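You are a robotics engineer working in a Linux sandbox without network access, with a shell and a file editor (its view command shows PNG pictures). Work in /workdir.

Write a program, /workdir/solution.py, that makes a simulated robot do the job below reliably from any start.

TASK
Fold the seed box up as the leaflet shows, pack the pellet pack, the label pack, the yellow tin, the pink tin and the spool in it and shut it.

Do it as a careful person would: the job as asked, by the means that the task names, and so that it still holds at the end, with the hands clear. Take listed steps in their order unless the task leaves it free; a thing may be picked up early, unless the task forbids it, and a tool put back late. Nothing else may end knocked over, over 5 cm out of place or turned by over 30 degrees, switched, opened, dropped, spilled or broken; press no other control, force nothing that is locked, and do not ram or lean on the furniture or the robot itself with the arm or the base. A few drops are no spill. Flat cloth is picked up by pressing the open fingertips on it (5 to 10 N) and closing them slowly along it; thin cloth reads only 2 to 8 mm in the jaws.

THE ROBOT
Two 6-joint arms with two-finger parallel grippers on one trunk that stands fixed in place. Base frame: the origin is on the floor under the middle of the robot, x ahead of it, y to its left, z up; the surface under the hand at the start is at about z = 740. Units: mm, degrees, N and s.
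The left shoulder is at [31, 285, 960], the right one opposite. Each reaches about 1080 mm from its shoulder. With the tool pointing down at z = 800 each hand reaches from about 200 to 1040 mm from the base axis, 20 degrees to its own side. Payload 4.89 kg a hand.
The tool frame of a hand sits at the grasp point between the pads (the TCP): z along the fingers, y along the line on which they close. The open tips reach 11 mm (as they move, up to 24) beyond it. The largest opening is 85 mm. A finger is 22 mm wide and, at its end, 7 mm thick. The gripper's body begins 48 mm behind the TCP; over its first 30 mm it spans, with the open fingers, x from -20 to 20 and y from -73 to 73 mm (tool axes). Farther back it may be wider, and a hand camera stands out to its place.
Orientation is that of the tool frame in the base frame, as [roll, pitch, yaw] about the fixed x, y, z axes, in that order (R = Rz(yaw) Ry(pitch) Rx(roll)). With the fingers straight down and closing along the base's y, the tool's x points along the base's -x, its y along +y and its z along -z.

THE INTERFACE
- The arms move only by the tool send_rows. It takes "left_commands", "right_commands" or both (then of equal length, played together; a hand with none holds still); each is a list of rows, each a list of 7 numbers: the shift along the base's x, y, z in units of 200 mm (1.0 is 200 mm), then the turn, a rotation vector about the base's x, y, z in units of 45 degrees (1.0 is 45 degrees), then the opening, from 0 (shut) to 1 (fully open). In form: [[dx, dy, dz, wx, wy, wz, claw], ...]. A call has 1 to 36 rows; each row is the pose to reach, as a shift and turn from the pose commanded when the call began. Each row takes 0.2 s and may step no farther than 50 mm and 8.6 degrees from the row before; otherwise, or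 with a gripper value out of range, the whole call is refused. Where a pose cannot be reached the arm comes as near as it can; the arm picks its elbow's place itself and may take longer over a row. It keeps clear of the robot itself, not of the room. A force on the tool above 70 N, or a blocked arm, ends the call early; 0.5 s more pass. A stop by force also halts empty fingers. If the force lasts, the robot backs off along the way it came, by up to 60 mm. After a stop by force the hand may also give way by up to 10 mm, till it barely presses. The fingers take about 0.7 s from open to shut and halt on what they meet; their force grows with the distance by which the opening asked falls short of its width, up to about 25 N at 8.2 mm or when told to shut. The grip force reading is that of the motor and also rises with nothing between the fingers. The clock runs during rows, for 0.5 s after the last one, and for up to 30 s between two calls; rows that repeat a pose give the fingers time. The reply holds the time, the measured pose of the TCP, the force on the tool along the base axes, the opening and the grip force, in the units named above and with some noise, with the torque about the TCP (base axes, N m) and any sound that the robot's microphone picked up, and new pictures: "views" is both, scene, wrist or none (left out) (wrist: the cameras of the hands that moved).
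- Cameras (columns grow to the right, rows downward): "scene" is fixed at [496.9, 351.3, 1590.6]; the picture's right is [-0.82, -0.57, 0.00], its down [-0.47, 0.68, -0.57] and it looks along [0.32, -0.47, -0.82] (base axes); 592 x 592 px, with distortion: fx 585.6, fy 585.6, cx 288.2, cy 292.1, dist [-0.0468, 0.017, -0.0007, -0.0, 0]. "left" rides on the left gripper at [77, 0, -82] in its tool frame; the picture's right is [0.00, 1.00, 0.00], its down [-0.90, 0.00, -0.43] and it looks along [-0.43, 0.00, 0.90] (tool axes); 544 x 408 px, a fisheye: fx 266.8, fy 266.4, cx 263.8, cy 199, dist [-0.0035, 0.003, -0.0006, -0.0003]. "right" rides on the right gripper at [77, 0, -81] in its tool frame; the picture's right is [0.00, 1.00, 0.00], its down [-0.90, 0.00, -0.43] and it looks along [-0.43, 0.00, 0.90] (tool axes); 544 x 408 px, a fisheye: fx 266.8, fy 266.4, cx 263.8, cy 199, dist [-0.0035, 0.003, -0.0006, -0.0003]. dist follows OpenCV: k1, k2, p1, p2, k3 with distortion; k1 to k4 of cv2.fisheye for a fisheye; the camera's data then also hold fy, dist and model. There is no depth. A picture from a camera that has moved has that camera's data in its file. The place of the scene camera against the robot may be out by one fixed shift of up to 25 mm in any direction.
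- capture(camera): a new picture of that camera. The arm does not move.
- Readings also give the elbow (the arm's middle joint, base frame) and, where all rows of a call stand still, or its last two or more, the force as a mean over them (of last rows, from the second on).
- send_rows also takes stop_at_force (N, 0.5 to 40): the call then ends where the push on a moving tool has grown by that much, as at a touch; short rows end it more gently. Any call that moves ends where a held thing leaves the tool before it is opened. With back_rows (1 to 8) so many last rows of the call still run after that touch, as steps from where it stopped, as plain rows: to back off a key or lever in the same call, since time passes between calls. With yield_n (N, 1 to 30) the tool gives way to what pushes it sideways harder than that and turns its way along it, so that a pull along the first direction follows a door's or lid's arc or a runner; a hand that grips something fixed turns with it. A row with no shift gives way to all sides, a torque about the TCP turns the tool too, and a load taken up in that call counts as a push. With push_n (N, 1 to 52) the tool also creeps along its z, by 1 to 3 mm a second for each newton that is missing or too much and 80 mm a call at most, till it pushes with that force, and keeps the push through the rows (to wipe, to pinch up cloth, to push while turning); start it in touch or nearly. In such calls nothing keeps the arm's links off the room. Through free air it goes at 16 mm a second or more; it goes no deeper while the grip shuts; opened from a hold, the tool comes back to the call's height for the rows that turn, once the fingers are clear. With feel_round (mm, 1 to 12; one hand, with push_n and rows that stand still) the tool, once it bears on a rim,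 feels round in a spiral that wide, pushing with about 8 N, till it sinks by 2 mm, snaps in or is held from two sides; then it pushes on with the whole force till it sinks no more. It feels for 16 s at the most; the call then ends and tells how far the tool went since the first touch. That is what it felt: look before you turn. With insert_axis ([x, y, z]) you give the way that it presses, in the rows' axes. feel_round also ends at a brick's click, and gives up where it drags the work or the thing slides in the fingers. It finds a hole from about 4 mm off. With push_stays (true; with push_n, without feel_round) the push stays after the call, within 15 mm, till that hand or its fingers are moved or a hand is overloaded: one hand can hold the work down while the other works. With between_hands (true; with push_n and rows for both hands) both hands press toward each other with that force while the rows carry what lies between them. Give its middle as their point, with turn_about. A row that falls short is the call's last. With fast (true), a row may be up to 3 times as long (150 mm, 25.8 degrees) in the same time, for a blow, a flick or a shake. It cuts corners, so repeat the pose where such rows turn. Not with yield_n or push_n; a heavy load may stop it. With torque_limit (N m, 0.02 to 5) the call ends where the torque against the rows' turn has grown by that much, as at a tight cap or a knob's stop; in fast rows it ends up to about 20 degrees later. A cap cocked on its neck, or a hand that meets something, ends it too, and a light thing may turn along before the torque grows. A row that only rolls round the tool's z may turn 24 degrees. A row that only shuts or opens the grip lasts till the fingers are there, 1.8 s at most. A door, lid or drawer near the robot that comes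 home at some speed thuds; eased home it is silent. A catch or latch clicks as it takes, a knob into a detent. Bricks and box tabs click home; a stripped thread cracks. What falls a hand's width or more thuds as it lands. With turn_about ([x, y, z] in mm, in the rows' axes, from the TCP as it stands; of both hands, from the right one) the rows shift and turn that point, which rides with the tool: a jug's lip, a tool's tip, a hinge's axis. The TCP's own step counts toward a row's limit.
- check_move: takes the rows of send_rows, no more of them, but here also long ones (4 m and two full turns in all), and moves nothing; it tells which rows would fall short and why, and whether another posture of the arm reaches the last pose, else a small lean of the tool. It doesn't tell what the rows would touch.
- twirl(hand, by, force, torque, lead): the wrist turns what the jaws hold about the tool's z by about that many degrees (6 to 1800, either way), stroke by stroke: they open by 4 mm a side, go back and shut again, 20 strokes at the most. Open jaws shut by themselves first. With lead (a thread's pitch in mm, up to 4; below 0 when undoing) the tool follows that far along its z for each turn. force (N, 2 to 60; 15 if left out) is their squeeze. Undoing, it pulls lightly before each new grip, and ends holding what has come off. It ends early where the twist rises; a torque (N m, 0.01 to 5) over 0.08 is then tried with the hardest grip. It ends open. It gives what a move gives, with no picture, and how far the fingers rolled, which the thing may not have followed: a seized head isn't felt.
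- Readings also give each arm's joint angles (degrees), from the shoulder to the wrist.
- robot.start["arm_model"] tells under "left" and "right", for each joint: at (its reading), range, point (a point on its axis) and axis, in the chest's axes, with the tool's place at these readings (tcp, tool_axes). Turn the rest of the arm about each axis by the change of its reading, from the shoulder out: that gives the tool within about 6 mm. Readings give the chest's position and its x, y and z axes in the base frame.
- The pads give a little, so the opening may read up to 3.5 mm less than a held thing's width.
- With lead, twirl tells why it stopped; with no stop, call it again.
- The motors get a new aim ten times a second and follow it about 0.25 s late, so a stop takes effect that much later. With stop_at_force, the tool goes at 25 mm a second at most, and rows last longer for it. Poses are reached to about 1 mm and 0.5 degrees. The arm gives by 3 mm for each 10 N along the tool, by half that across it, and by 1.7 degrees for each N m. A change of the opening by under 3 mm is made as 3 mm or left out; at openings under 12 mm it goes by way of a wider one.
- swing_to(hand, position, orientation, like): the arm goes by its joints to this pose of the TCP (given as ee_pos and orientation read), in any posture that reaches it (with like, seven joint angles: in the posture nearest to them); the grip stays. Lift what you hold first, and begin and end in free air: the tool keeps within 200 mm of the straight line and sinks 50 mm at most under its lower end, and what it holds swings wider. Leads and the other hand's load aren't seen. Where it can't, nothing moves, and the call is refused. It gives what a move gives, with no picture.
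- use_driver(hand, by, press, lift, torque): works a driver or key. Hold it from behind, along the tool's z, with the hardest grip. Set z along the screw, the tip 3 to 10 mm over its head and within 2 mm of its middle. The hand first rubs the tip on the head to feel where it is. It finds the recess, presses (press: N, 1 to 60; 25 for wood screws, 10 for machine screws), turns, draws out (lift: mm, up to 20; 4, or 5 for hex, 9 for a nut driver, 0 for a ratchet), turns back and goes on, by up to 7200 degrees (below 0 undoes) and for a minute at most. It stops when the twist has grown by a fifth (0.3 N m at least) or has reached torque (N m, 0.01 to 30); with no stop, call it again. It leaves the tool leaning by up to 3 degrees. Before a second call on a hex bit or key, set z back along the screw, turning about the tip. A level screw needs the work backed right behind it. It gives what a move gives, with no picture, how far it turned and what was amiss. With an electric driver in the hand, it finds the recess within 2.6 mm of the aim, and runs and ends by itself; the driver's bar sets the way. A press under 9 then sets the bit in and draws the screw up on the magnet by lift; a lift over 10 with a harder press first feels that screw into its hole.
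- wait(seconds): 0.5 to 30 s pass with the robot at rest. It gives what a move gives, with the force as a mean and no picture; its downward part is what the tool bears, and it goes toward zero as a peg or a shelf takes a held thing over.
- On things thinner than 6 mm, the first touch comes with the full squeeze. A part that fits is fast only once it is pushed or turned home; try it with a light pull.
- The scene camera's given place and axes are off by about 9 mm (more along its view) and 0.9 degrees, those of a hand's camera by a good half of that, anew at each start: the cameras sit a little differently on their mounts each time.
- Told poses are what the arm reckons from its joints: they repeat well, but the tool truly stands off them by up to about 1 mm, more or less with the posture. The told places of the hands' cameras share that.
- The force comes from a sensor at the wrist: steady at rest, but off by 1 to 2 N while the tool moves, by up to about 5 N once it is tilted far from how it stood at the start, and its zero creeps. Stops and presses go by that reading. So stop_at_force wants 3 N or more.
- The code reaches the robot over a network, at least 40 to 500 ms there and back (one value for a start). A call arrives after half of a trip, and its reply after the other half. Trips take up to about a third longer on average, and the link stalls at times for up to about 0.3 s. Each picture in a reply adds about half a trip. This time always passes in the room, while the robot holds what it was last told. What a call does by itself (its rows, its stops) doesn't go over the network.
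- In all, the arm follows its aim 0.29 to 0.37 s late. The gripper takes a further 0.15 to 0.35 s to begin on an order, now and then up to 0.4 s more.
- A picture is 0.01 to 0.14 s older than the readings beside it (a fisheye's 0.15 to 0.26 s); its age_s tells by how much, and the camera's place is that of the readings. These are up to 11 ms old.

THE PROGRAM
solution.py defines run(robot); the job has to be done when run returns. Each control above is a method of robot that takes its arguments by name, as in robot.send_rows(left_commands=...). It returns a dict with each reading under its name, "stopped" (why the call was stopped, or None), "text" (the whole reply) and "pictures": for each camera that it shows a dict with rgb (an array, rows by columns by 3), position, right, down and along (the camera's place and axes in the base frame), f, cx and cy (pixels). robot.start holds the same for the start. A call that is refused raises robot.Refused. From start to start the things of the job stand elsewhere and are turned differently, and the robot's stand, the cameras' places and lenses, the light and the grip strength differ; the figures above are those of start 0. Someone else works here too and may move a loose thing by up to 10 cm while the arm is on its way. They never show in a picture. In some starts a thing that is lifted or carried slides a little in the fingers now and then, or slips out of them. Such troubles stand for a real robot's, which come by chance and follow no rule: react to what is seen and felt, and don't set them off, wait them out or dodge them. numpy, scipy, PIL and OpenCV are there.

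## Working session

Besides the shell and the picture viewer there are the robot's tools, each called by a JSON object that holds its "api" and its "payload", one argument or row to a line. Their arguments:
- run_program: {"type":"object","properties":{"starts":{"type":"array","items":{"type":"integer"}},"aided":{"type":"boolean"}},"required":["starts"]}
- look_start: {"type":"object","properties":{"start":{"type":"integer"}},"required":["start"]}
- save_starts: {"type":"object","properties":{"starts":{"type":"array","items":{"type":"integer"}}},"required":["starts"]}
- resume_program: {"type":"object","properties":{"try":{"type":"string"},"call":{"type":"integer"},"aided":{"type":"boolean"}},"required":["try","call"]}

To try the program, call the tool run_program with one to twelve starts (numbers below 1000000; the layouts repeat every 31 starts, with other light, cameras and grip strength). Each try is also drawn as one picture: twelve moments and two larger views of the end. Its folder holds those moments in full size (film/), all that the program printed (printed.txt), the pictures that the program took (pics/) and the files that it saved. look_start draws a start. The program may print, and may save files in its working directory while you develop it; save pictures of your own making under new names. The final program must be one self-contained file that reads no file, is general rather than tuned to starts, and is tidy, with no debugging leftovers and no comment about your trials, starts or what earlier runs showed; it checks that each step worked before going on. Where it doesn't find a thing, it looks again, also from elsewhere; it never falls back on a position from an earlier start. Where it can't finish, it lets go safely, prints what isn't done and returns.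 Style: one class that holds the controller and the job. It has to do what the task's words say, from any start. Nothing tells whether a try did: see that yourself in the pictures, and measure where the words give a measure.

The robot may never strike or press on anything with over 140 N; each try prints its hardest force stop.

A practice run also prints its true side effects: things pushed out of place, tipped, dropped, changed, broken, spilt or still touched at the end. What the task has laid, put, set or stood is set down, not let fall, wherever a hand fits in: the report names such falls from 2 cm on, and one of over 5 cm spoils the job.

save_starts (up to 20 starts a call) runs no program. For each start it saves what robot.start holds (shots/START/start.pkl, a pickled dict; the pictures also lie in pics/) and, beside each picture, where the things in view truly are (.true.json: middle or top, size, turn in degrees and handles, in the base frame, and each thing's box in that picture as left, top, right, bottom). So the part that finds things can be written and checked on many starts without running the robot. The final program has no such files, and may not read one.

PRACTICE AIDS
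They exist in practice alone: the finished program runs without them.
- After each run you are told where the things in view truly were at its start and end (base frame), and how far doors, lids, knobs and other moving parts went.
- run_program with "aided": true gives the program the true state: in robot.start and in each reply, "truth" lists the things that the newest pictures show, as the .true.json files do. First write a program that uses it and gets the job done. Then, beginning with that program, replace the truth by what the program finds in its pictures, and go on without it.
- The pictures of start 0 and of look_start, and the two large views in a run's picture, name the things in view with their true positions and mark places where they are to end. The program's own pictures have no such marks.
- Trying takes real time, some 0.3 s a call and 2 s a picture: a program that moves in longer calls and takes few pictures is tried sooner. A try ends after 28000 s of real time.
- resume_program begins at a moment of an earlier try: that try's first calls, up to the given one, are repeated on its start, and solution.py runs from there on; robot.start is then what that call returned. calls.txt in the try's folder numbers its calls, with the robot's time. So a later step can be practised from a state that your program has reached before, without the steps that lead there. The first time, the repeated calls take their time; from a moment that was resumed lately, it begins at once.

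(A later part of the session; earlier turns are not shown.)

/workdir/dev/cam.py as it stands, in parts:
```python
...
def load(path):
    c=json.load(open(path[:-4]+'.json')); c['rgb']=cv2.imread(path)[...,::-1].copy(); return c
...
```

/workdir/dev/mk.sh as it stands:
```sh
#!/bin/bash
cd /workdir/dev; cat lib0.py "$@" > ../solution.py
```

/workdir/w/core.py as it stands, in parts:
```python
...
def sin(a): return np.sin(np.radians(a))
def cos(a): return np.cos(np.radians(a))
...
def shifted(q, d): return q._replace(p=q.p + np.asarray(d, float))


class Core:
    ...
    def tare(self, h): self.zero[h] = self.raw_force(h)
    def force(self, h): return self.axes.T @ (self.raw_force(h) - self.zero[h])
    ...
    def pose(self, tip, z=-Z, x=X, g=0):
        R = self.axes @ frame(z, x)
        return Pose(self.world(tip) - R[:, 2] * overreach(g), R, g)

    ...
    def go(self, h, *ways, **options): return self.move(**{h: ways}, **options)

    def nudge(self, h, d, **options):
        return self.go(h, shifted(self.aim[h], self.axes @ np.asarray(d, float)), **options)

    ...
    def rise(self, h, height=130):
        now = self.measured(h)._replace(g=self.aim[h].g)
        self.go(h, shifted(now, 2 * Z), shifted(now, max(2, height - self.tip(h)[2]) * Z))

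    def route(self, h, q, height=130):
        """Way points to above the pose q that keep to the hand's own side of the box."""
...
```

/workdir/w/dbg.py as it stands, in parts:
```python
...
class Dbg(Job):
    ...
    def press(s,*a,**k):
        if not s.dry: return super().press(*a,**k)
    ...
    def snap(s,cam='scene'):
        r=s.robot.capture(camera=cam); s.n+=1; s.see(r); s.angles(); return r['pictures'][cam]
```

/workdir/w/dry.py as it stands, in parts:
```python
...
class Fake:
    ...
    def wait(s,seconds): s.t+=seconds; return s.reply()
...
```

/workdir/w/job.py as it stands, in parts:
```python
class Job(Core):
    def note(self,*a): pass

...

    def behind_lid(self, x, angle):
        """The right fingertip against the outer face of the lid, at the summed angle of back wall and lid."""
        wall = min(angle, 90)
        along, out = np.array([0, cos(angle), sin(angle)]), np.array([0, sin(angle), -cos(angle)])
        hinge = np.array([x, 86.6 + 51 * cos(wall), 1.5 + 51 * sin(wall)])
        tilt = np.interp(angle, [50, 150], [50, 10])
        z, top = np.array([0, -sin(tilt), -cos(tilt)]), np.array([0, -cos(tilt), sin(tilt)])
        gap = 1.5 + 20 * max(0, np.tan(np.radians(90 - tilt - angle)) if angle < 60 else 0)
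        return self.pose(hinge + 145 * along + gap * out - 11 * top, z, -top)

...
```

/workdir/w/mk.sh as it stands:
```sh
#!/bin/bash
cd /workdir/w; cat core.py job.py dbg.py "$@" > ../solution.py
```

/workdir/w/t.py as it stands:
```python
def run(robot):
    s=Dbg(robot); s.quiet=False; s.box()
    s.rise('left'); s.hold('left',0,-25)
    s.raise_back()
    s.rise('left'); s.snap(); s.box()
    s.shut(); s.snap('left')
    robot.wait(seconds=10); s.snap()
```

View /workdir/leaf.png

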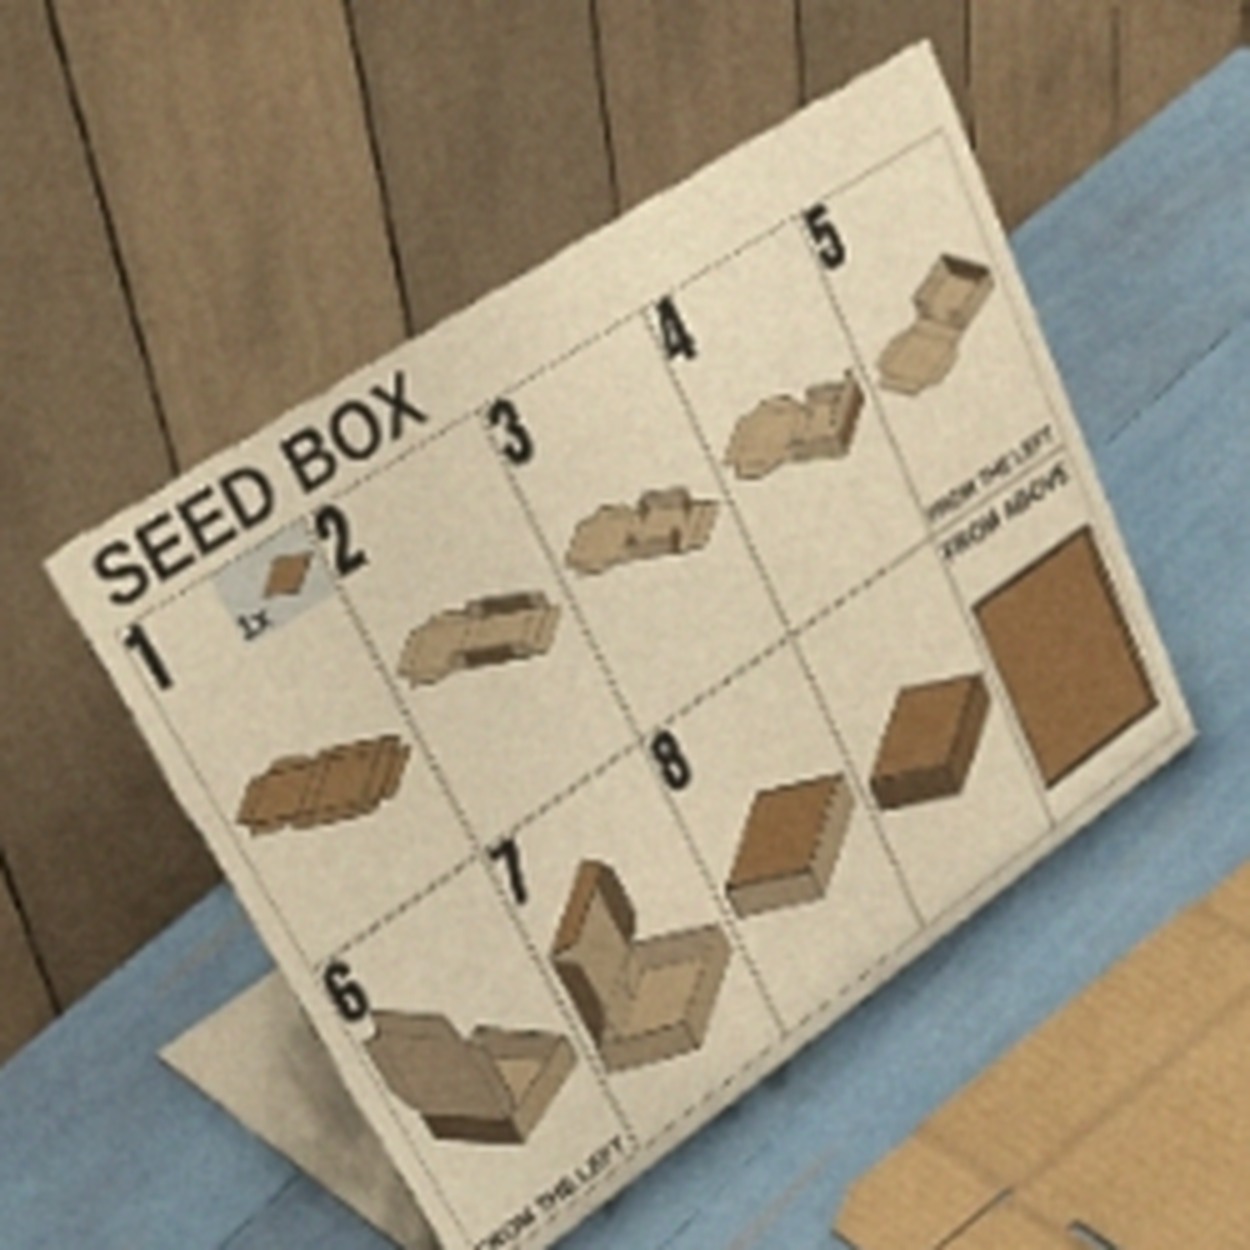

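View /workdir/start0/pics/000_scene.png

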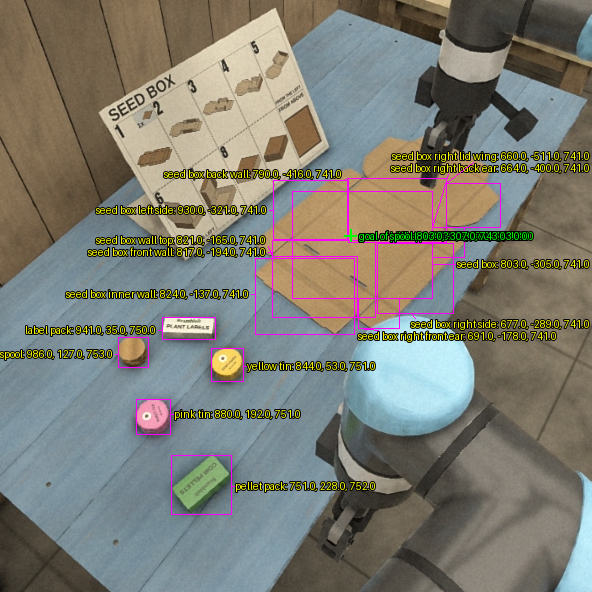

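```bash
cd /workdir; ls runs/034_start9 runs/034_start9/pics | head -60; cat runs/034_start9/printed.txt | tail -30; cat dev/cam.py; python -c "
import json;d=json.load(open('shots/9/pics/000_scene.true.json'))
for t in d['things']: print(t)"
```

```text
runs/034_start9:
calls.txt
film
film.png
pics
printed.txt
solution.py

runs/034_start9/pics:
160_right.json
160_right.png
161_right.json
161_right.png
171_scene.json
171_scene.png
179_right.json
179_right.png
180_right.json
180_right.png
181_right.json
181_right.png
182_right.json
182_right.png
190_right.json
190_right.png
191_right.json
191_right.png
192_right.json
192_right.png
194_right.json
194_right.png
195_right.json
195_right.png
196_right.json
196_right.png
206_right.json
206_right.png
207_right.json
207_right.png
208_right.json
208_right.png
209_right.json
209_right.png
210_right.json
210_right.png
212_right.json
212_right.png
214_scene.json
214_scene.png
#132 over t=336 | R [ 78.1 275.2  10.3] e[0.6 0.1 2. ] F[0.6 0.7 6.4] g0.0
     LBE=90 LS=89 RBE=90 RLW=90 RS=89 ('box', [663.0, -170.0, 742.0], -180.0, 0)
     LBE=90 LS=89 RBE=90 RLW=167 RS=89 ('box', [663.0, -170.0, 742.0], -180.0, 0)
#134 over t=343 | R [ 78.  275.3   9.9] e[0.4 0.2 1.6] F[-0.5  0.5  6.1] g0.0
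     LBE=90 LS=89 RBE=90 RLW=95 RS=89 ('box', [663.0, -170.0, 742.0], -180.0, 0)
#140 table t=359 | R [-157.8  201.8    0.2] e[ 0.3 -0.3  1.7] F[-0.1 -0.3  1.8] g0.0
#141 edge t=361 | R [-151.7  201.4    0.4] e[-4.2 -0.7  1.9] F[-15.2  -0.3   1.4] g0.0
#141 pressed t=361 | L [-10.4 200.1   7.5] e[ 0.9  2.6 23. ] F[ 8.4 -2.2 33.9] g0.0 | R [-151.7  201.4    0.4] e[-4.2 -0.7  1.9] F[-15.2  -0.3   1.4] g0.0
     IW=94 LBE=90 LLW=64 LS=89 RBE=90 RS=89 ('box', [663.0, -170.0, 742.0], -180.0, 0)
#142 arc t=364 | L [-10.4 200.1   7.5] e[ 0.9  2.6 23. ] F[ 7.8 -1.9 33.4] g0.0 | R [-128.4  201.7   39.4] e[-2.6 -0.4  4.3] F[-8.8 -0.3  6.6] g0.0
     IW=94 LBE=90 LLW=31 LS=89 RBE=90 RS=89 ('box', [663.0, -170.0, 742.0], -180.0, 0)
     LBE=90 LLW=168 LS=89 RBE=90 RLW=95 RS=89 ('box', [663.0, -170.0, 742.0], -180.0, 0)
#144 over t=373 | R [-78.4 275.    9.9] e[-0.6 -0.   1.6] F[-2.7 -0.3  2.8] g0.0
     IW=94 LBE=90 LLW=91 LS=89 RBE=90 RS=89 ('box', [663.0, -170.0, 742.0], -180.0, 0)
     LBE=90 LLW=167 LS=89 RBE=90 RLW=95 RS=89 ('box', [663.0, -170.0, 742.0], -180.0, 0)
#146 over t=380 | R [-78.1 275.5  10.6] e[-0.3  0.5  2.3] F[-2.1 -0.3  3. ] g0.0
     IW=94 LBE=90 LLW=95 LS=89 RBE=90 RS=89 ('box', [663.0, -170.0, 742.0], -180.0, 0)
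#153 table t=396 | R [ -9.6 361.    0. ] e[ 0.5 -0.   1.5] F[-0.9 -0.8  1.2] g0.0
#154 edge t=398 | R [ -9.7 354.5   0. ] e[0.4 4.2 1.5] F[ 0.4 11.8  2.5] g0.0
#155 pressed t=400 | L [-10.6 200.3   7.4] e[-3.1 -0.9 23.7] F[ 1.  -8.9 34.9] g0.0 | R [ -9.7 354.5   0. ] e[0.2 5.7 1.3] F[ 0.3 14.7  2.1] g0.0
     LBE=90 LLW=95 LS=89 LF=62 RBE=90 RLW=95 RS=89 ('box', [663.0, -170.0, 742.0], -180.0, 0)
#156 arc t=403 | L [-10.6 200.2   7.4] e[-3.1 -1.  23.7] F[ 0.4 -8.3 34.3] g0.0 | R [ -9.7 332.3  38.8] e[0.2 3.8 6.3] F[ 2.  11.3 11.8] g0.0
     LBE=90 LLW=95 LS=89 LF=29 RBE=90 RLW=95 RS=89 ('box', [663.0, -170.0, 742.0], -180.0, 0)
     LBE=90 LLW=95 LS=89 LF=150 RBE=90 RLW=95 RS=89 ('box', [663.0, -170.0, 742.0], -180.0, 0)
#158 over t=411 | R [ -9.8 285.3  14.8] e[0.3 0.3 2.1] F[1.5 2.9 2. ] g0.0
     LBE=90 LLW=95 LS=89 LF=81 RBE=90 RLW=95 RS=89 ('box', [663.0, -170.0, 742.0], -180.0, 0)
     LBE=90 LLW=95 LS=89 LF=150 RBE=90 RLW=95 RS=89 ('box', [663.0, -171.0, 742.0], -180.0, 0)
#160 over t=417 | R [ -9.8 285.4  14.9] e[0.3 0.5 2.1] F[1.  1.9 2.8] g0.0
     LBE=90 LLW=95 LS=89 LF=85 RBE=90 RLW=95 RS=89 ('box', [663.0, -171.0, 742.0], -180.0, 0)
     LBE=90 LLW=95 LS=89 LF=85 RBE=90 RLW=95 RS=89 ('box', [663.0, -171.0, 742.0], -180.0, 0)
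import numpy as np, cv2, json
def project(c, P):
    P=np.asarray(P,float)-np.array(c['position'])
    x=P@np.array(c['right']); y=P@np.array(c['down']); z=P@np.array(c['along'])
    k=c['dist']
    if c['model']=='fisheye':
        r=np.hypot(x,y)+1e-9; t=np.arctan2(r,z)
        s=t*(1+k[0]*t**2+k[1]*t**4+k[2]*t**6+k[3]*t**8)/r
        u,v=x*s,y*s
    else:
        a,b=x/z,y/z; r2=a*a+b*b; s=1+k[0]*r2+k[1]*r2**2+k[4]*r2**3
        u=a*s+2*k[2]*a*b+k[3]*(r2+2*a*a); v=b*s+k[2]*(r2+2*b*b)+2*k[3]*a*b
    return np.stack([c['cx']+c['f']*u,c['cy']+c['fy']*v],-1)
def ray(c,uv):
    uv=np.asarray(uv,float).reshape(-1,1,2)
    K=np.array([[c['f'],0,c['cx']],[0,c['fy'],c['cy']],[0,0,1]])
    if c['model']=='fisheye': n=cv2.fisheye.undistortPoints(uv,K,np.array(c['dist'],float))
    else: n=cv2.undistortPoints(uv,K,np.array(c['dist'],float))
    n=n.reshape(-1,2)
    return n[:,:1]*np.array(c['right'])+n[:,1:]*np.array(c['down'])+np.array(c['along'])
def onplane(c,uv,z):
    d=ray(c,uv); p=np.array(c['position']); return p+d*((z-p[2])/d[:,2:])
def load(path):
    c=json.load(open(path[:-4]+'.json')); c['rgb']=cv2.imread(path)[...,::-1].copy(); return c
def ortho(c,org,ex,ey,w,h,interp=cv2.INTER_CUBIC):
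    i,j=np.meshgrid(np.arange(w),np.arange(h))
    P=np.array(org,float)+i[...,None]*np.array(ex,float)+j[...,None]*np.array(ey,float)
    uv=project(c,P).astype(np.float32)
    return cv2.remap(c['rgb'],uv[...,0],uv[...,1],interp)
{'name': 'seed box', 'centre': [752.0, -245.0, 741.0], 'size': [203.0, 173.0, 3.0], 'yaw': 173.0, 'tilt': 0, 'foot_top_z': [740.0, 743.0], 'box': [189, 203, 304, 282]}
{'name': 'pellet pack', 'centre': [655.0, 28.0, 752.0], 'size': [75.0, 40.0, 24.0], 'yaw': -159.0, 'tilt': 0, 'foot_top_z': [740.0, 764.0], 'box': [266, 342, 314, 378]}
{'name': 'seed box inside', 'top': [752.0, -247.0, 743.0], 'size': [176.0, 136.0], 'yaw': 173.0}
{'name': 'label pack', 'centre': [860.0, 242.0, 750.0], 'size': [85.0, 30.0, 20.0], 'yaw': 96.0, 'tilt': 0, 'foot_top_z': [740.0, 760.0], 'box': [141, 450, 167, 510]}
{'name': 'yellow tin', 'centre': [898.0, 75.0, 751.0], 'size': [50.0, 50.0, 22.0], 'yaw': -42.0, 'tilt': 0, 'foot_top_z': [740.0, 762.0], 'box': [132, 364, 164, 396]}
{'name': 'pink tin', 'centre': [952.0, -24.0, 751.0], 'size': [50.0, 50.0, 22.0], 'yaw': 1.0, 'tilt': 0, 'foot_top_z': [740.0, 762.0], 'box': [115, 314, 144, 343]}
{'name': 'spool', 'centre': [638.0, 169.0, 753.0], 'size': [44.0, 44.0, 26.0], 'yaw': 156.0, 'tilt': 0, 'foot_top_z': [740.0, 766.0], 'box': [283, 423, 311, 455]}
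{'name': 'seed box right back ear', 'centre': [612.0, -340.0, 741.0], 'handles': [[613.0, -362.0, 741.0]], 'moves': 'turns', 'axis': [-0.99, 0.13, 0.0], 'pivot': [615.0, -311.0, 741.0], 'now': 0.0, 'shut_open': [90.0, 0.0], 'box': [304, 196, 328, 219]}
{'name': 'seed box right side', 'centre': [626.0, -229.0, 741.0], 'moves': 'turns', 'axis': [0.13, 0.99, 0.0], 'pivot': [651.0, -232.0, 741.0], 'now': 0.0, 'shut_open': [90.0, 0.0], 'box': [290, 216, 327, 284]}
{'name': 'seed box right lid wing', 'centre': [608.0, -451.0, 741.0], 'handles': [[592.0, -461.0, 741.0]], 'moves': 'turns', 'axis': [0.13, 0.99, 0.0], 'pivot': [628.0, -450.0, 741.0], 'now': 0.0, 'shut_open': [90.0, 0.0], 'box': [305, 148, 332, 196]}
{'name': 'seed box back wall', 'centre': [738.0, -356.0, 741.0], 'moves': 'turns', 'axis': [-0.99, 0.13, 0.0], 'pivot': [741.0, -331.0, 741.0], 'now': -0.0, 'shut_open': [90.0, 0.0], 'box': [211, 185, 307, 214]}
{'name': 'seed box right front ear', 'centre': [640.0, -117.0, 741.0], 'handles': [[647.0, -95.0, 741.0]], 'moves': 'turns', 'axis': [0.99, -0.13, 0.0], 'pivot': [636.0, -146.0, 741.0], 'now': -0.0, 'shut_open': [90.0, 0.0], 'box': [286, 280, 315, 309]}
{'name': 'seed box lid', 'centre': [724.0, -462.0, 741.0], 'moves': 'turns', 'axis': [-0.99, 0.13, 0.0], 'pivot': [735.0, -381.0, 741.0], 'now': 0.0, 'shut_open': [90.0, 0.0], 'box': [218, 137, 316, 196]}
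{'name': 'seed box front wall', 'centre': [766.0, -134.0, 741.0], 'moves': 'turns', 'axis': [0.99, -0.13, 0.0], 'pivot': [763.0, -159.0, 741.0], 'now': -0.0, 'shut_open': [90.0, 0.0], 'box': [182, 267, 290, 304]}
{'name': 'seed box lid flap', 'centre': [712.0, -564.0, 741.0], 'handles': [[710.0, -578.0, 741.0]], 'moves': 'turns', 'axis': [-0.99, 0.13, 0.0], 'pivot': [714.0, -543.0, 741.0], 'now': 0.0, 'shut_open': [90.0, 0.0], 'box': [237, 126, 313, 145]}
{'name': 'seed box wall top', 'centre': [770.0, -105.0, 741.0], 'moves': 'turns', 'axis': [0.99, -0.13, 0.0], 'pivot': [769.0, -108.0, 741.0], 'now': -0.0, 'shut_open': [90.0, 0.0], 'box': [183, 289, 284, 306]}
```

```bash
cd /workdir/w; python - <<'E'
s=open('job.py').read()
i=s.index('    def behind_lid')
s=s[:i]+'''    def behind_lid(self, x, angle, radius=145, up=1):
        """The right fingertip against the outer face of the lid, at the summed angle of back wall and lid."""
        wall = min(angle, 90) if up > 0 else np.interp(angle, [0, 45, 140], [0, 45, 90])
        along, out = np.array([0, cos(angle), sin(angle)]), np.array([0, sin(angle), -cos(angle)])
        hinge = np.array([x, 86.6 + 51 * cos(wall), 1.5 + 51 * sin(wall)])
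        tilt = np.interp(angle, [50, 150], [50, 25])
        z, top = np.array([0, -sin(tilt), -cos(tilt)]), np.array([0, -cos(tilt), sin(tilt)])
        gap = 1.5 + 20 * max(0, np.tan(np.radians(90 - tilt - angle)) if angle < 60 else 0)
        return self.pose(hinge + radius * along + (gap + 11 * abs(out @ top)) * out, z, up * top)

    def raise_back(self):
        h = 'right'
        at = lambda a: self.behind_lid(86, a)
        start = shifted(at(-3), 40 * self.axes @ Y)
        self.go(h, *self.route(h, start), shifted(start, 30 * Z), start, at(-3), step=30, rest=1)
        self.tare(h)
        for a in range(0, 120, 30):
            self.go(h, *map(at, np.linspace(a + 3, a + 30, 8)), rest=2, views='wrist'); self.note(a + 30, h)
        self.go(h, *map(at, np.linspace(115, 25, 12)), shifted(at(25), 60 * self.axes @ Y), views='both')

    def shut(self):
        at = lambda a: self.behind_lid(10, a, 110, -1)
        start = shifted(at(35), 80 * self.axes @ Y)
        self.go('right', shifted(self.aim['right'], 60 * self.axes @ Y + 60 * Z), shifted(start, 40 * self.axes @ Y + 40 * Z), start, at(35))
        horn = self.pose([0, -88, 56.5], [0, .18, -1], -Y)
        self.go('left', *self.route('left', horn), shifted(horn, 20 * Z), shifted(horn, 5 * Z), rest=2)
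        self.tare('left'); self.tare('right')
        self.nudge('left', -11 * Z, step=4, rest=2)
        self.press('left', [0, 0, 18])
        last = 35
        for a in (90, 120, 135, 150, 158, 164, 170):
            self.go('right', *map(at, np.linspace(last, a, (a - last) // 4 + 1)), rest=2, views='both'); self.note(a)
            last = a
            if np.linalg.norm(self.force('right')) > 12: return
        self.nudge('left', [0, -5, 14]); self.nudge('left', [0, -50, 50])
        for a in (174, 177, 180, 182, 184, 186):
            self.go('right', at(a), step=4, rest=2, views='both'); self.note(a, 'right')
            if np.linalg.norm(self.force('right')) > 15: break
        self.rise('right')
'''
open('job.py','w').write(s)
E
./mk.sh t.py; python dry.py 421.6
```

```text
!!  LOW(3, 'L', 0, 17) rise:136 < run:399
!!  LOW(-14, 'R', 35, 17) raise_back:316 < run:400
!!  LOW(-14, 'R', 0, 17) raise_back:316 < run:400
!!  LOW(1, 'R', 0, 17) raise_back:319 < run:400
dry done 30 calls 87 s
```

```bash
cd /workdir/w; python - <<'E'
s=open('job.py').read()
s=s.replace("""        return self.pose(hinge + radius * along + (gap + 11 * abs(out @ top)) * out, z, up * top)
""","""        if up > 0:
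            return self.pose(hinge + radius * along + (gap + 2 + 7 * abs(out @ top)) * out, z - .25 * X, X)
        return self.pose(hinge + radius * along + (gap + 11 * abs(out @ top)) * out, z, -top)
""").replace("self.behind_lid(86, a)","self.behind_lid(88, a)")
open('job.py','w').write(s)
E
./mk.sh t.py; python dry.py 421.6
```

```text
!!  LOW(3, 'L', 0, 17) rise:136 < run:401
dry done 29 calls 83 s
```

{"api": "resume_program", "payload": {
  "try": "034_start9",
  "call": 167,
  "aided": true
}}

```text
start 9: the program ran to its end; ended at 516 s after 37 calls; force stops 0; side effects: seed box lid is still touched; picture: runs/035_start9/film.png
truly, at the start (base frame, mm): seed box middle [752.0, -245.0, 741.0], turned 173.0 degrees; pellet pack middle [655.0, 28.0, 752.0], turned -159.0 degrees; seed box inside top [752.0, -247.0, 743.0], turned 173.0 degrees; label pack middle [860.0, 242.0, 750.0], turned 96.0 degrees; yellow tin middle [898.0, 75.0, 751.0], turned -42.0 degrees; pink tin middle [952.0, -24.0, 751.0], turned 1.0 degrees; spool middle [638.0, 169.0, 753.0], turned 156.0 degrees; seed box right back ear middle [612.0, -340.0, 741.0], turned to 0.0 degrees (shut 90.0, open 0.0); seed box right side middle [626.0, -229.0, 741.0], turned to 0.0 degrees (shut 90.0, open 0.0); seed box right lid wing middle [608.0, -451.0, 741.0], turned to 0.0 degrees (shut 90.0, open 0.0); seed box back wall middle [738.0, -356.0, 741.0], turned to -0.0 degrees (shut 90.0, open 0.0); seed box right front ear middle [640.0, -117.0, 741.0], turned to -0.0 degrees (shut 90.0, open 0.0); seed box lid middle [724.0, -462.0, 741.0], turned to 0.0 degrees (shut 90.0, open 0.0); seed box front wall middle [766.0, -134.0, 741.0], turned to -0.0 degrees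 (shut 90.0, open 0.0); seed box lid flap middle [712.0, -564.0, 741.0], turned to 0.0 degrees (shut 90.0, open 0.0); seed box wall top middle [770.0, -105.0, 741.0], turned to -0.0 degrees (shut 90.0, open 0.0)
truly, at the end (base frame, mm): seed box middle [663.0, -169.0, 741.0], turned -180.0 degrees; pellet pack middle [655.0, 28.0, 752.0], turned -159.0 degrees; label pack middle [860.0, 242.0, 750.0], turned 96.0 degrees; yellow tin middle [898.0, 75.0, 751.0], turned -42.0 degrees; pink tin middle [952.0, -24.0, 751.0], turned 1.0 degrees; spool middle [638.0, 169.0, 753.0], turned 156.0 degrees; seed box lid flap middle [663.0, -112.0, 864.0], turned to 85.8 degrees (shut 90.0, open 0.0); seed box lid middle [663.0, -193.0, 837.0], turned to 63.7 degrees (shut 90.0, open 0.0); seed box wall top middle [663.0, -86.0, 793.0], turned to 85.6 degrees (shut 90.0, open 0.0); seed box right lid wing middle [567.0, -180.0, 822.0], turned to 94.8 degrees (shut 90.0, open 0.0); seed box front wall middle [663.0, -82.0, 767.0], turned to 89.4 degrees (shut 90.0, open 0.0); seed box left lid wing middle [758.0, -180.0, 822.0], turned to 95.1 degrees (shut 90.0, open 0.0); seed box right side middle [561.0, -169.0, 767.0], turned to 89.5 degrees (shut 90.0, open 0.0); seed box back wall middle [663.0, -259.0, 767.0], turned to 83.2 degrees (shut 90.0, open 0.0); seed box left side middle [765.0, -169.0, 767.0], turned to 89.5 degrees (shut 90.0, open 0.0); seed box right back ear middle [590.0, -253.0, 767.0], turned to 89.1 degrees (shut 90.0, open 0.0)
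truly, parts that move: seed box right back ear turns from 90 (shut) to 0 (open) degrees: 0 at the start, 0 to 90.4 on the way, 89.1 at the end; seed box right side turns from 90 (shut) to 0 (open) degrees: 0 at the start, 0 to 89.5 on the way, 89.5 at the end; seed box right lid wing turns from 90 (shut) to 0 (open) degrees: 0 at the start, 0 to 167.1 on the way, 94.8 at the end; seed box back wall turns from 90 (shut) to 0 (open) degrees: -0 at the start, -0 to 90.5 on the way, 83.2 at the end; seed box right front ear turns from 90 (shut) to 0 (open) degrees: -0 at the start, -0 to 89.6 on the way, 89.6 at the end; seed box lid turns from 90 (shut) to 0 (open) degrees: 0 at the start, 0 to 91.9 on the way, 63.7 at the end; seed box front wall turns from 90 (shut) to 0 (open) degrees: -0 at the start, -0 to 89.5 on the way, 89.4 at the end; seed box lid flap turns from 90 (shut) to 0 (open) degrees: 0 at the start, 0 to 150.4 on the way, 85.8 at the end
 [663.0, -170.0, 743.0], -180.0, 1)
#183 135 t=483 | L [ -0.1 -88.6  53. ] e[-1.8 -0.4  9.1] F[-0.3 -1.9 17.4] g0.0 | R [ 10.6  13.9 134.7] e[ 0.7 -0.2  1.2] F[-0.2  0.1  0.6] g0.0
     BW=90 FW=90 IW=94 LLW=95 lid=59 LF=86 RFE=90 RLW=95 WT=86 ('box', [663.0, -170.0, 742.0], -180.0, 0)
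#184 150 t=485 | L [ -0.  -88.1  53. ] e[-1.7  0.1  9.1] F[-0.5 -0.3 17.2] g0.0 | R [ 10.8  -8.1 110.3] e[ 0.9 -0.7  0.6] F[-0.6 -0.4  1.3] g0.0
     BW=90 FW=89 IW=94 LLW=95 lid=66 LF=91 RFE=90 RLW=95 WT=86 ('box', [663.0, -170.0, 741.0], -180.0, 0)
#185 158 t=487 | L [ -0. -88.  53.] e[-1.7  0.1  9.1] F[-0.5 -0.3 17.1] g0.0 | R [ 10.4 -14.7  97.2] e[ 0.5 -0.1  1.5] F[-0.7  0.   3.4] g0.0
     FW=89 IW=94 LLW=95 lid=73 LF=98 RFE=90 RLW=95 RS=89 WT=86 ('box', [663.0, -170.0, 742.0], -180.0, 0)
#186 164 t=489 | L [ -0.  -88.1  53. ] e[-1.7  0.1  9.1] F[-0.4 -0.4 17.3] g0.0 | R [ 10.9 -17.9  87.3] e[1.  0.3 1.4] F[-1.1 -0.1  3.1] g0.0
     FW=89 IW=94 LLW=95 lid=79 LF=97 RFE=90 RLW=95 RS=89 WT=86 ('box', [663.0, -170.0, 741.0], -180.0, 0)
#187 170 t=490 | L [ -0.  -88.1  53. ] e[-1.7  0.1  9.1] F[-0.4 -0.4 17.3] g0.0 | R [ 10.5 -20.9  77.3] e[0.6 0.1 1.4] F[-0.4 -0.7  2. ] g0.0
     FW=89 IW=94 LLW=95 lid=83 LF=95 RFE=90 RLW=95 RS=89 WT=86 ('box', [663.0, -170.0, 741.0], -180.0, 0)
#190 174 t=494 | R [ 10.6 -22.5  69.9] e[ 0.7 -0.2  0.8] F[-0.6 -0.7  2.3] g0.0
     BW=90 FW=89 IW=94 lid=86 LF=94 RFE=90 RLW=95 RS=89 WT=86 ('box', [663.0, -169.0, 741.0], -180.0, 0)
#191 177 t=496 | R [ 10.8 -23.3  64.6] e[ 0.9 -0.3  0.7] F[-0.1 -0.9  2. ] g0.0
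     BW=90 FW=89 IW=94 lid=89 LF=91 RFE=90 RLW=95 RS=89 WT=86 ('box', [663.0, -169.0, 741.0], -180.0, 0)
#192 180 t=498 | R [ 10.8 -23.5  59.4] e[ 0.9 -0.1  0.7] F[-0.4 -2.   2. ] g0.0
     BW=90 FW=89 IW=94 lid=91 LF=89 RFE=90 RLW=95 RS=89 WT=86 ('box', [663.0, -169.0, 741.0], -180.0, 0)
#193 182 t=500 | R [ 10.6 -23.5  56.4] e[0.7 0.1 1.2] F[-0.  -1.9  2.3] g0.0
     BW=90 FW=90 IW=94 lid=92 LF=88 RFE=90 RLW=95 RS=90 WT=86 ('box', [663.0, -169.0, 741.0], -180.0, 0)
#194 184 t=501 | R [ 10.8 -23.5  54.4] e[0.9 0.1 2.7] F[ 1.  -1.5  6.6] g0.0
     BW=90 FW=90 IW=94 lid=92 LF=88 RFE=90 RLW=95 RS=90 WT=86 ('box', [663.0, -169.0, 741.0], -180.0, 0)
#195 186 t=503 | R [ 10.8 -23.5  54.1] e[0.9 0.2 5.9] F[ 3.  -1.3 14.5] g0.0
     BW=83 FW=89 IW=94 LLW=95 LS=90 lid=64 LF=86 RLW=95 RS=90 WT=86 ('box', [663.0, -169.0, 741.0], -180.0, 0)
     BW=83 FW=89 IW=94 LLW=95 LS=90 lid=64 LF=86 RLW=95 RS=90 WT=86 ('box', [663.0, -169.0, 741.0], -180.0, 0)
```

```bash
cd /workdir; cat runs/035_start9/printed.txt; cat runs/035_start9/calls.txt | tail -42; ls runs/035_start9/pics
```

```text
state loaded
#167 hold t=432 | L [ -0.4 -24.8   7.5] e[-1.9  0.6 13.6] F[-0.1  0.2 25.6] g0.0
     FW=89 IW=94 LS=89 lid=12 LF=86 RFE=90 RLW=95 RS=89 WT=86 ('box', [663.0, -171.0, 741.0], -180.0, 0)
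#169 30 t=442 | R [ 88.3 263.2  88. ] e[ 0.4 -0.1  0.5] F[-0.5 -2.1 -1. ] g0.0
     FW=89 IW=94 LS=89 lid=12 LF=86 RFE=90 RLW=95 RS=89 WT=86 ('box', [663.0, -170.0, 741.0], -180.0, 0)
#170 60 t=445 | R [ 88.4 193.9 166.8] e[0.5 0.4 0.7] F[-0.4 -2.3  0. ] g0.0
     BW=81 FW=89 IW=94 LS=89 LF=86 RFE=90 RLW=95 RS=89 WT=86 ('box', [663.0, -170.0, 741.0], -180.0, 0)
#171 90 t=448 | R [ 88.6  95.2 198.4] e[ 0.7 -0.4  1. ] F[-0.3 -2.2  0.4] g0.0
     BW=90 FW=89 IW=94 LS=89 LF=86 RFE=90 RLW=95 RS=89 WT=86 ('box', [663.0, -170.0, 741.0], -180.0, 0)
#172 120 t=451 | R [ 88.7  19.4 182.3] e[ 0.8 -0.6  0.8] F[-0.3 -2.4  1.1] g0.0
     BW=38 FW=89 IW=94 LBE=90 LS=89 RBE=90 RFE=90 RS=89 WT=86 ('box', [663.0, -170.0, 741.0], -180.0, 0)
     FW=89 IW=94 LS=89 LF=86 RBE=90 RFE=90 RLW=95 RS=89 WT=86 ('box', [663.0, -170.0, 741.0], -180.0, 0)
     FW=90 IW=94 LLW=95 lid=14 LF=86 RFE=90 RLW=95 RS=89 WT=86 ('box', [663.0, -170.0, 742.0], -180.0, 0)
#181 90 t=477 | L [ -0.2 -88.   53.1] e[-1.9  0.2  9.2] F[-0.9 -0.6 17.2] g0.0 | R [ 10.6 117.4 159. ] e[0.8 0.4 0.8] F[ 0.2  0.3 -0.1] g0.0
     FW=90 IW=94 LLW=95 lid=25 LF=86 RFE=90 RLW=95 RS=89 WT=86 ('box', [663.0, -170.0, 742.0], -180.0, 0)
#182 120 t=480 | L [ -0.1 -88.   53.1] e[-1.8  0.2  9.2] F[-0.6 -0.8 17.2] g0.0 | R [ 10.5  45.9 151.1] e[0.6 0.3 0.7] F[0.2 0.1 0.9] g0.0
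     BW=90 FW=90 IW=94 LLW=95 lid=43 LF=86 RFE=90 RLW=95 WT=86 ('box', [663.0, -170.0, 743.0], -180.0, 1)
#183 135 t=483 | L [ -0.1 -88.6  53. ] e[-1.8 -0.4  9.1] F[-0.3 -1.9 17.4] g0.0 | R [ 10.6  13.9 134.7] e[ 0.7 -0.2  1.2] F[-0.2  0.1  0.6] g0.0
     BW=90 FW=90 IW=94 LLW=95 lid=59 LF=86 RFE=90 RLW=95 WT=86 ('box', [663.0, -170.0, 742.0], -180.0, 0)
#184 150 t=485 | L [ -0.  -88.1  53. ] e[-1.7  0.1  9.1] F[-0.5 -0.3 17.2] g0.0 | R [ 10.8  -8.1 110.3] e[ 0.9 -0.7  0.6] F[-0.6 -0.4  1.3] g0.0
     BW=90 FW=89 IW=94 LLW=95 lid=66 LF=91 RFE=90 RLW=95 WT=86 ('box', [663.0, -170.0, 741.0], -180.0, 0)
#185 158 t=487 | L [ -0. -88.  53.] e[-1.7  0.1  9.1] F[-0.5 -0.3 17.1] g0.0 | R [ 10.4 -14.7  97.2] e[ 0.5 -0.1  1.5] F[-0.7  0.   3.4] g0.0
     FW=89 IW=94 LLW=95 lid=73 LF=98 RFE=90 RLW=95 RS=89 WT=86 ('box', [663.0, -170.0, 742.0], -180.0, 0)
#186 164 t=489 | L [ -0.  -88.1  53. ] e[-1.7  0.1  9.1] F[-0.4 -0.4 17.3] g0.0 | R [ 10.9 -17.9  87.3] e[1.  0.3 1.4] F[-1.1 -0.1  3.1] g0.0
     FW=89 IW=94 LLW=95 lid=79 LF=97 RFE=90 RLW=95 RS=89 WT=86 ('box', [663.0, -170.0, 741.0], -180.0, 0)
#187 170 t=490 | L [ -0.  -88.1  53. ] e[-1.7  0.1  9.1] F[-0.4 -0.4 17.3] g0.0 | R [ 10.5 -20.9  77.3] e[0.6 0.1 1.4] F[-0.4 -0.7  2. ] g0.0
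     FW=89 IW=94 LLW=95 lid=83 LF=95 RFE=90 RLW=95 RS=89 WT=86 ('box', [663.0, -170.0, 741.0], -180.0, 0)
#190 174 t=494 | R [ 10.6 -22.5  69.9] e[ 0.7 -0.2  0.8] F[-0.6 -0.7  2.3] g0.0
     BW=90 FW=89 IW=94 lid=86 LF=94 RFE=90 RLW=95 RS=89 WT=86 ('box', [663.0, -169.0, 741.0], -180.0, 0)
#191 177 t=496 | R [ 10.8 -23.3  64.6] e[ 0.9 -0.3  0.7] F[-0.1 -0.9  2. ] g0.0
     BW=90 FW=89 IW=94 lid=89 LF=91 RFE=90 RLW=95 RS=89 WT=86 ('box', [663.0, -169.0, 741.0], -180.0, 0)
#192 180 t=498 | R [ 10.8 -23.5  59.4] e[ 0.9 -0.1  0.7] F[-0.4 -2.   2. ] g0.0
     BW=90 FW=89 IW=94 lid=91 LF=89 RFE=90 RLW=95 RS=89 WT=86 ('box', [663.0, -169.0, 741.0], -180.0, 0)
#193 182 t=500 | R [ 10.6 -23.5  56.4] e[0.7 0.1 1.2] F[-0.  -1.9  2.3] g0.0
     BW=90 FW=90 IW=94 lid=92 LF=88 RFE=90 RLW=95 RS=90 WT=86 ('box', [663.0, -169.0, 741.0], -180.0, 0)
#194 184 t=501 | R [ 10.8 -23.5  54.4] e[0.9 0.1 2.7] F[ 1.  -1.5  6.6] g0.0
     BW=90 FW=90 IW=94 lid=92 LF=88 RFE=90 RLW=95 RS=90 WT=86 ('box', [663.0, -169.0, 741.0], -180.0, 0)
#195 186 t=503 | R [ 10.8 -23.5  54.1] e[0.9 0.2 5.9] F[ 3.  -1.3 14.5] g0.0
     BW=83 FW=89 IW=94 LLW=95 LS=90 lid=64 LF=86 RLW=95 RS=90 WT=86 ('box', [663.0, -169.0, 741.0], -180.0, 0)
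     BW=83 FW=89 IW=94 LLW=95 LS=90 lid=64 LF=86 RLW=95 RS=90 WT=86 ('box', [663.0, -169.0, 741.0], -180.0, 0)
163 413.2 s send_rows
164 417.2 s send_rows
165 419.7 s send_rows
166 421.4 s send_rows
167 421.6 s capture
168 423.4 s send_rows
169 426.8 s send_rows
170 428.8 s send_rows
171 430.4 s send_rows
172 431.8 s send_rows
173 438.4 s send_rows
174 442.1 s send_rows
175 444.9 s send_rows
176 447.8 s send_rows
177 450.7 s send_rows
178 454.4 s send_rows
179 456.1 s send_rows
180 456.3 s capture
181 461.6 s send_rows
182 468.6 s send_rows
183 470.4 s send_rows
184 472.0 s send_rows
185 473.4 s send_rows
186 477.4 s send_rows
187 480.5 s send_rows
188 482.7 s send_rows
189 484.8 s send_rows
190 486.8 s send_rows
191 488.6 s send_rows
192 490.3 s send_rows
193 491.7 s send_rows
194 492.9 s send_rows
195 494.4 s send_rows
196 496.2 s send_rows
197 498.0 s send_rows
198 499.6 s send_rows
199 501.1 s send_rows
200 502.7 s send_rows
201 504.3 s send_rows
202 504.5 s capture
203 515.2 s wait
204 515.4 s capture
215_scene.json
215_scene.png
222_right.json
222_right.png
223_right.json
223_right.png
225_right.json
225_right.png
226_right.json
226_right.png
227_right.json
227_right.png
227_scene.json
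227_scene.png
229_scene.json
229_scene.png
235_right.json
235_right.png
235_scene.json
235_scene.png
236_right.json
236_right.png
236_scene.json
236_scene.png
237_right.json
237_right.png
237_scene.json
237_scene.png
238_right.json
238_right.png
238_scene.json
238_scene.png
239_right.json
239_right.png
239_scene.json
239_scene.png
240_right.json
240_right.png
240_scene.json
240_scene.png
241_right.json
241_right.png
241_scene.json
241_scene.png
244_right.json
244_right.png
244_scene.json
244_scene.png
245_right.json
245_right.png
245_scene.json
245_scene.png
246_right.json
246_right.png
246_scene.json
246_scene.png
247_right.json
247_right.png
247_scene.json
247_scene.png
248_right.json
248_right.png
248_scene.json
248_scene.png
249_right.json
249_right.png
249_scene.json
249_scene.png
251_left.json
251_left.png
253_scene.json
253_scene.png
```

View /workdir/runs/035_start9/film.png

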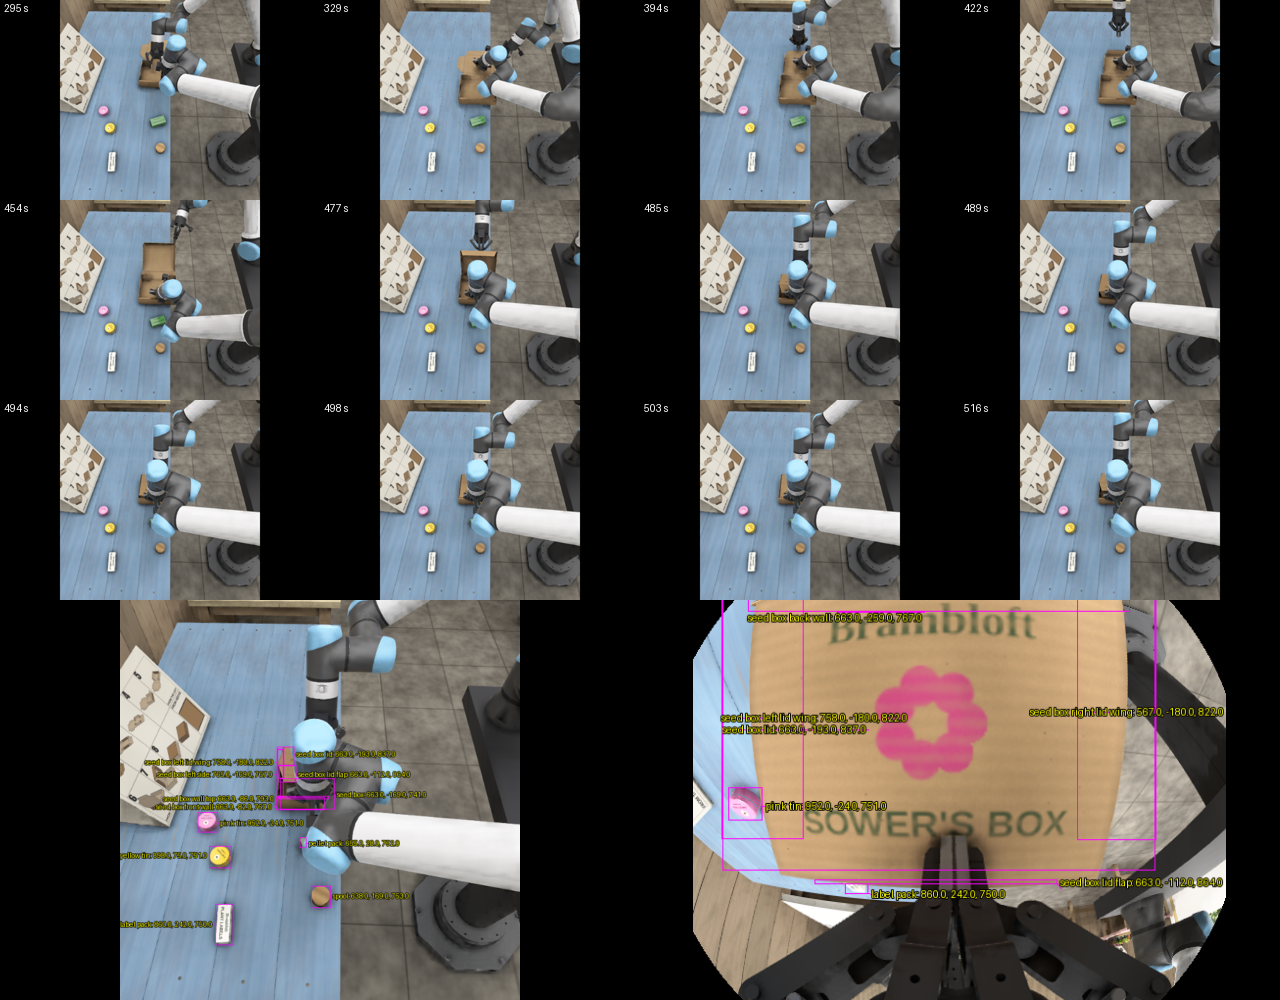

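```bash
cd /workdir; grep -l "wait(" runs/*/solution.py; for r in 005 006 007 008 009 010 011; do echo == $r; grep -c . runs/${r}_start9/printed.txt; grep -n "wait" runs/${r}_start9/calls.txt | head -5; done
```

```text
runs/005_start9/solution.py
runs/006_start9/solution.py
runs/007_start9/solution.py
runs/008_start9/solution.py
runs/009_start9/solution.py
runs/010_start9/solution.py
runs/012_start0/solution.py
runs/013_start0/solution.py
runs/015_start9/solution.py
runs/024_start9/solution.py
runs/035_start9/solution.py
== 005
21
16:16 46.1 s wait
== 006
24
19:19 51.0 s wait
== 007
21
16:16 49.8 s wait
== 008
17
13:13 44.9 s wait
== 009
49
32:32 115.6 s wait
== 010
13
20:20 67.6 s wait
21:21 78.3 s wait
22:22 89.0 s wait
29:29 121.2 s wait
30:30 131.8 s wait
== 011
20
```

```bash
cd /workdir; cat runs/010_start9/printed.txt | cut -c1-250; sed -n '/^def run/,$p' runs/010_start9/solution.py; cat runs/009_start9/printed.txt | cut -c1-200 | tail -32
```

```text
       RS=21 ('box', [757.0, -245.0, 741.0], 174.0, 0)
90 0 90.2 0.0 -> 45.7 0.0 [3.7 0.1 0.9]
90 0 90.2 0.0 -> 48.4 0.0 [ 4.4 -0.4 -0.5]
90 3 90.4 0.0 -> 52.4 0.0 [4.3 0.9 0.2] [4.4 1.1 0.2] [4.1 1.2 0.1] [3.9 1.2 0.1]
120 0 120.3 0.0 -> 62.3 0.0 [ 5.2 -0.4 -0.1]
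120 0 120.7 0.0 -> 66.0 0.0 [ 4.3 -0.2  0.5]
120 3 120.8 0.0 -> 71.4 0.0 [ 4.5 -1.1  0.7] [ 4.5 -1.   0.6] [ 4.2 -0.6  0.6] [ 4.  -0.4  0.6]
130 0 130.3 0.0 -> 74.1 0.0 [ 4.2 -0.9  0.9]
140 0 137.8 -6.1 -> 77.7 -0.8 [8.3 1.4 4. ]
150 0 144.4 -20.7 -> 81.6 -7.7 [13.7  1.8 11.6]
150 2 145.3 -24.0 -> 87.4 -13.1 [12.   0.1  9.7] [9.4 0.4 7.4] [8.4 0.7 7.1]
160 0 152.1 -45.6 -> 89.3 -27.2 [17.4  1.7 17. ]
       RBE=-27 RFE=-27 RS=89 ('box', [758.0, -246.0, 741.0], 174.0, 0)
def run(robot):
    s = Rig(robot); s.snap('right'); s.box()
    sd=lambda a: np.sin(np.radians(a)); cd=lambda a: np.cos(np.radians(a))
    r=51.2
    D=lambda x,z: s.at([x+11,50,z],[0,0,-1],[1,0,0])
    s.go('right',D(175,90),D(170,30),D(165,4),hold=2)
    def pos(a):
        if a<=90: return D(101.5+r*cd(a)+1.5*sd(a)-1, max(4,r*sd(a)-15))
        return D(101.5+38*cd(a)+1.5*sd(a)-1, 1.5+38*sd(a)-1.5*cd(a)-1)
    def fold(top,wait=0):
        s.play(right=s.path('right',[pos(b) for b in np.linspace(20,top,12)],step=10),hold=2,views='wrist')
        a=s.truth['right side']['now']; e=s.truth['right front ear']['now']; f=[s.B.T@s.force('right')]
        for i in range(wait):
            s.r=robot.wait(seconds=10); f.append(s.B.T@s.force('right'))
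        s.play(right=[pos(b) for b in np.linspace(top,20,10)],hold=3,views='wrist')
        print(top,wait,a,e,'->',s.truth['right side']['now'],s.truth['right front ear']['now'],*f)
    fold(90); fold(90); fold(90,3); fold(120); fold(120); fold(120,3); fold(130); fold(140); fold(150); fold(150,2); fold(160)
    robot.wait(seconds=30); s.snap('right')
       RS=69 ('box', [757.0, -245.0, 741.0], 174.0, 0)
   M 238
#9 a90 t=58 | R tip[113.8  49.9  36.7] e[ 0.7 -0.   0.5] 0.2d F[ 4.6 -0.4  0.5] g0.0
       RS=90 ('box', [757.0, -245.0, 741.0], 174.0, 0)
   M 163
#10 rel t=60 | R tip[156.7  50.2  10.7] e[0.1 0.3 0.1] 0.1d F[-0.2 -0.5  0.5] g0.0
       RS=46 ('box', [757.0, -245.0, 741.0], 174.0, 0)
#11 a83 t=63 | R tip[119.4  50.3  36.1] e[0.3 0.4 0.3] 0.2d F[3.1 0.5 0.9] g0.0
       RS=84 ('box', [757.0, -245.0, 741.0], 174.0, 0)
   M 158
#12 a120 t=66 | R tip[95.9 50.1 33.9] e[ 2.   0.2 -0.3] 0.4d F[ 5.  -0.7  0.2] g0.0
       RS=119 ('box', [757.0, -245.0, 741.0], 174.0, 0)
   M 169
#13 rel t=69 | R tip[138.3  50.2  29.4] e[-0.1  0.2  0.1] 0.1d F[ 0.2 -0.1 -0.2] g0.0
       RS=63 ('box', [757.0, -245.0, 741.0], 174.0, 0)
#14 a106 t=71 | R tip[103.   50.3  37. ] e[ 0.7  0.3 -0.4] 0.3d F[ 3.6 -0.7 -0.8] g0.0
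       RS=107 ('box', [757.0, -245.0, 741.0], 174.0, 0)
   M 126
#15 a150 t=74 | R tip[82.7 50.2 23.4] e[3.1 0.2 2.6] 0.6d F[15.1  1.  10.6] g0.0
       RBE=-24 RFE=-24 RS=145 ('box', [757.0, -245.0, 741.0], 174.0, 0)
   M 654
#16 rel t=77 | R tip[113.5  50.3  36.2] e[ 0.5  0.3 -0. ] 0.2d F[ 0.9  0.2 -0.3] g0.0
       RBE=-9 RFE=-9 RS=91 ('box', [757.0, -245.0, 741.0], 174.0, 0)
#17 a131 t=79 | R tip[88.  50.2 30. ] e[ 0.4  0.3 -0. ] 0.2d F[ 4.1 -0.8  0.9] g0.0
       RBE=-9 RFE=-9 RS=132 ('box', [757.0, -245.0, 741.0], 174.0, 0)
   M 147
#18 a172 t=82 | R tip[76.7 50.4 14.6] e[2.6 0.4 7.3] 0.2d F[17.8  2.1 22.7] g0.0
       RBE=-78 RFE=-78 RS=161 ('box', [757.0, -245.0, 741.0], 174.0, 0)
   M 1052
#19 rel t=85 | R tip[99.3 49.9 36.8] e[ 0.6 -0.1  0.5] 0.2d F[ 0.8 -0.5  0.3] g0.0
       RBE=-39 RFE=-39 RS=112 ('box', [757.0, -245.0, 741.0], 174.0, 0)
       RBE=-39 RFE=-39 RS=112 ('box', [757.0, -245.0, 741.0], 174.0, 0)
```

```bash
cd /workdir/w; cat > t.py <<'E'
def run(robot):
    s=Dbg(robot); s.quiet=False
    s.nudge('left',[60,-200,60])
    home=s.aim['right']
    for i in range(6):
        for _ in range(2): s.reply=robot.wait(seconds=30)
        s.go('right',shifted(home,7*Z),step=4,rest=8); s.note('7 up','right')
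        s.go('right',shifted(home,22*Z),step=4,rest=8); s.note('22 up','right'); s.snap()
        s.go('right',home,step=4,rest=2)
    s.go('right',shifted(home,100*Z+60*s.axes@Y),shifted(home,170*Z+250*s.axes@Y),step=10,rest=8); s.note('free','right'); s.snap()
    robot.wait(seconds=10); s.snap()
E
./mk.sh t.py; python dry.py 501.1
```

```text
dry done 21 calls 432 s
```

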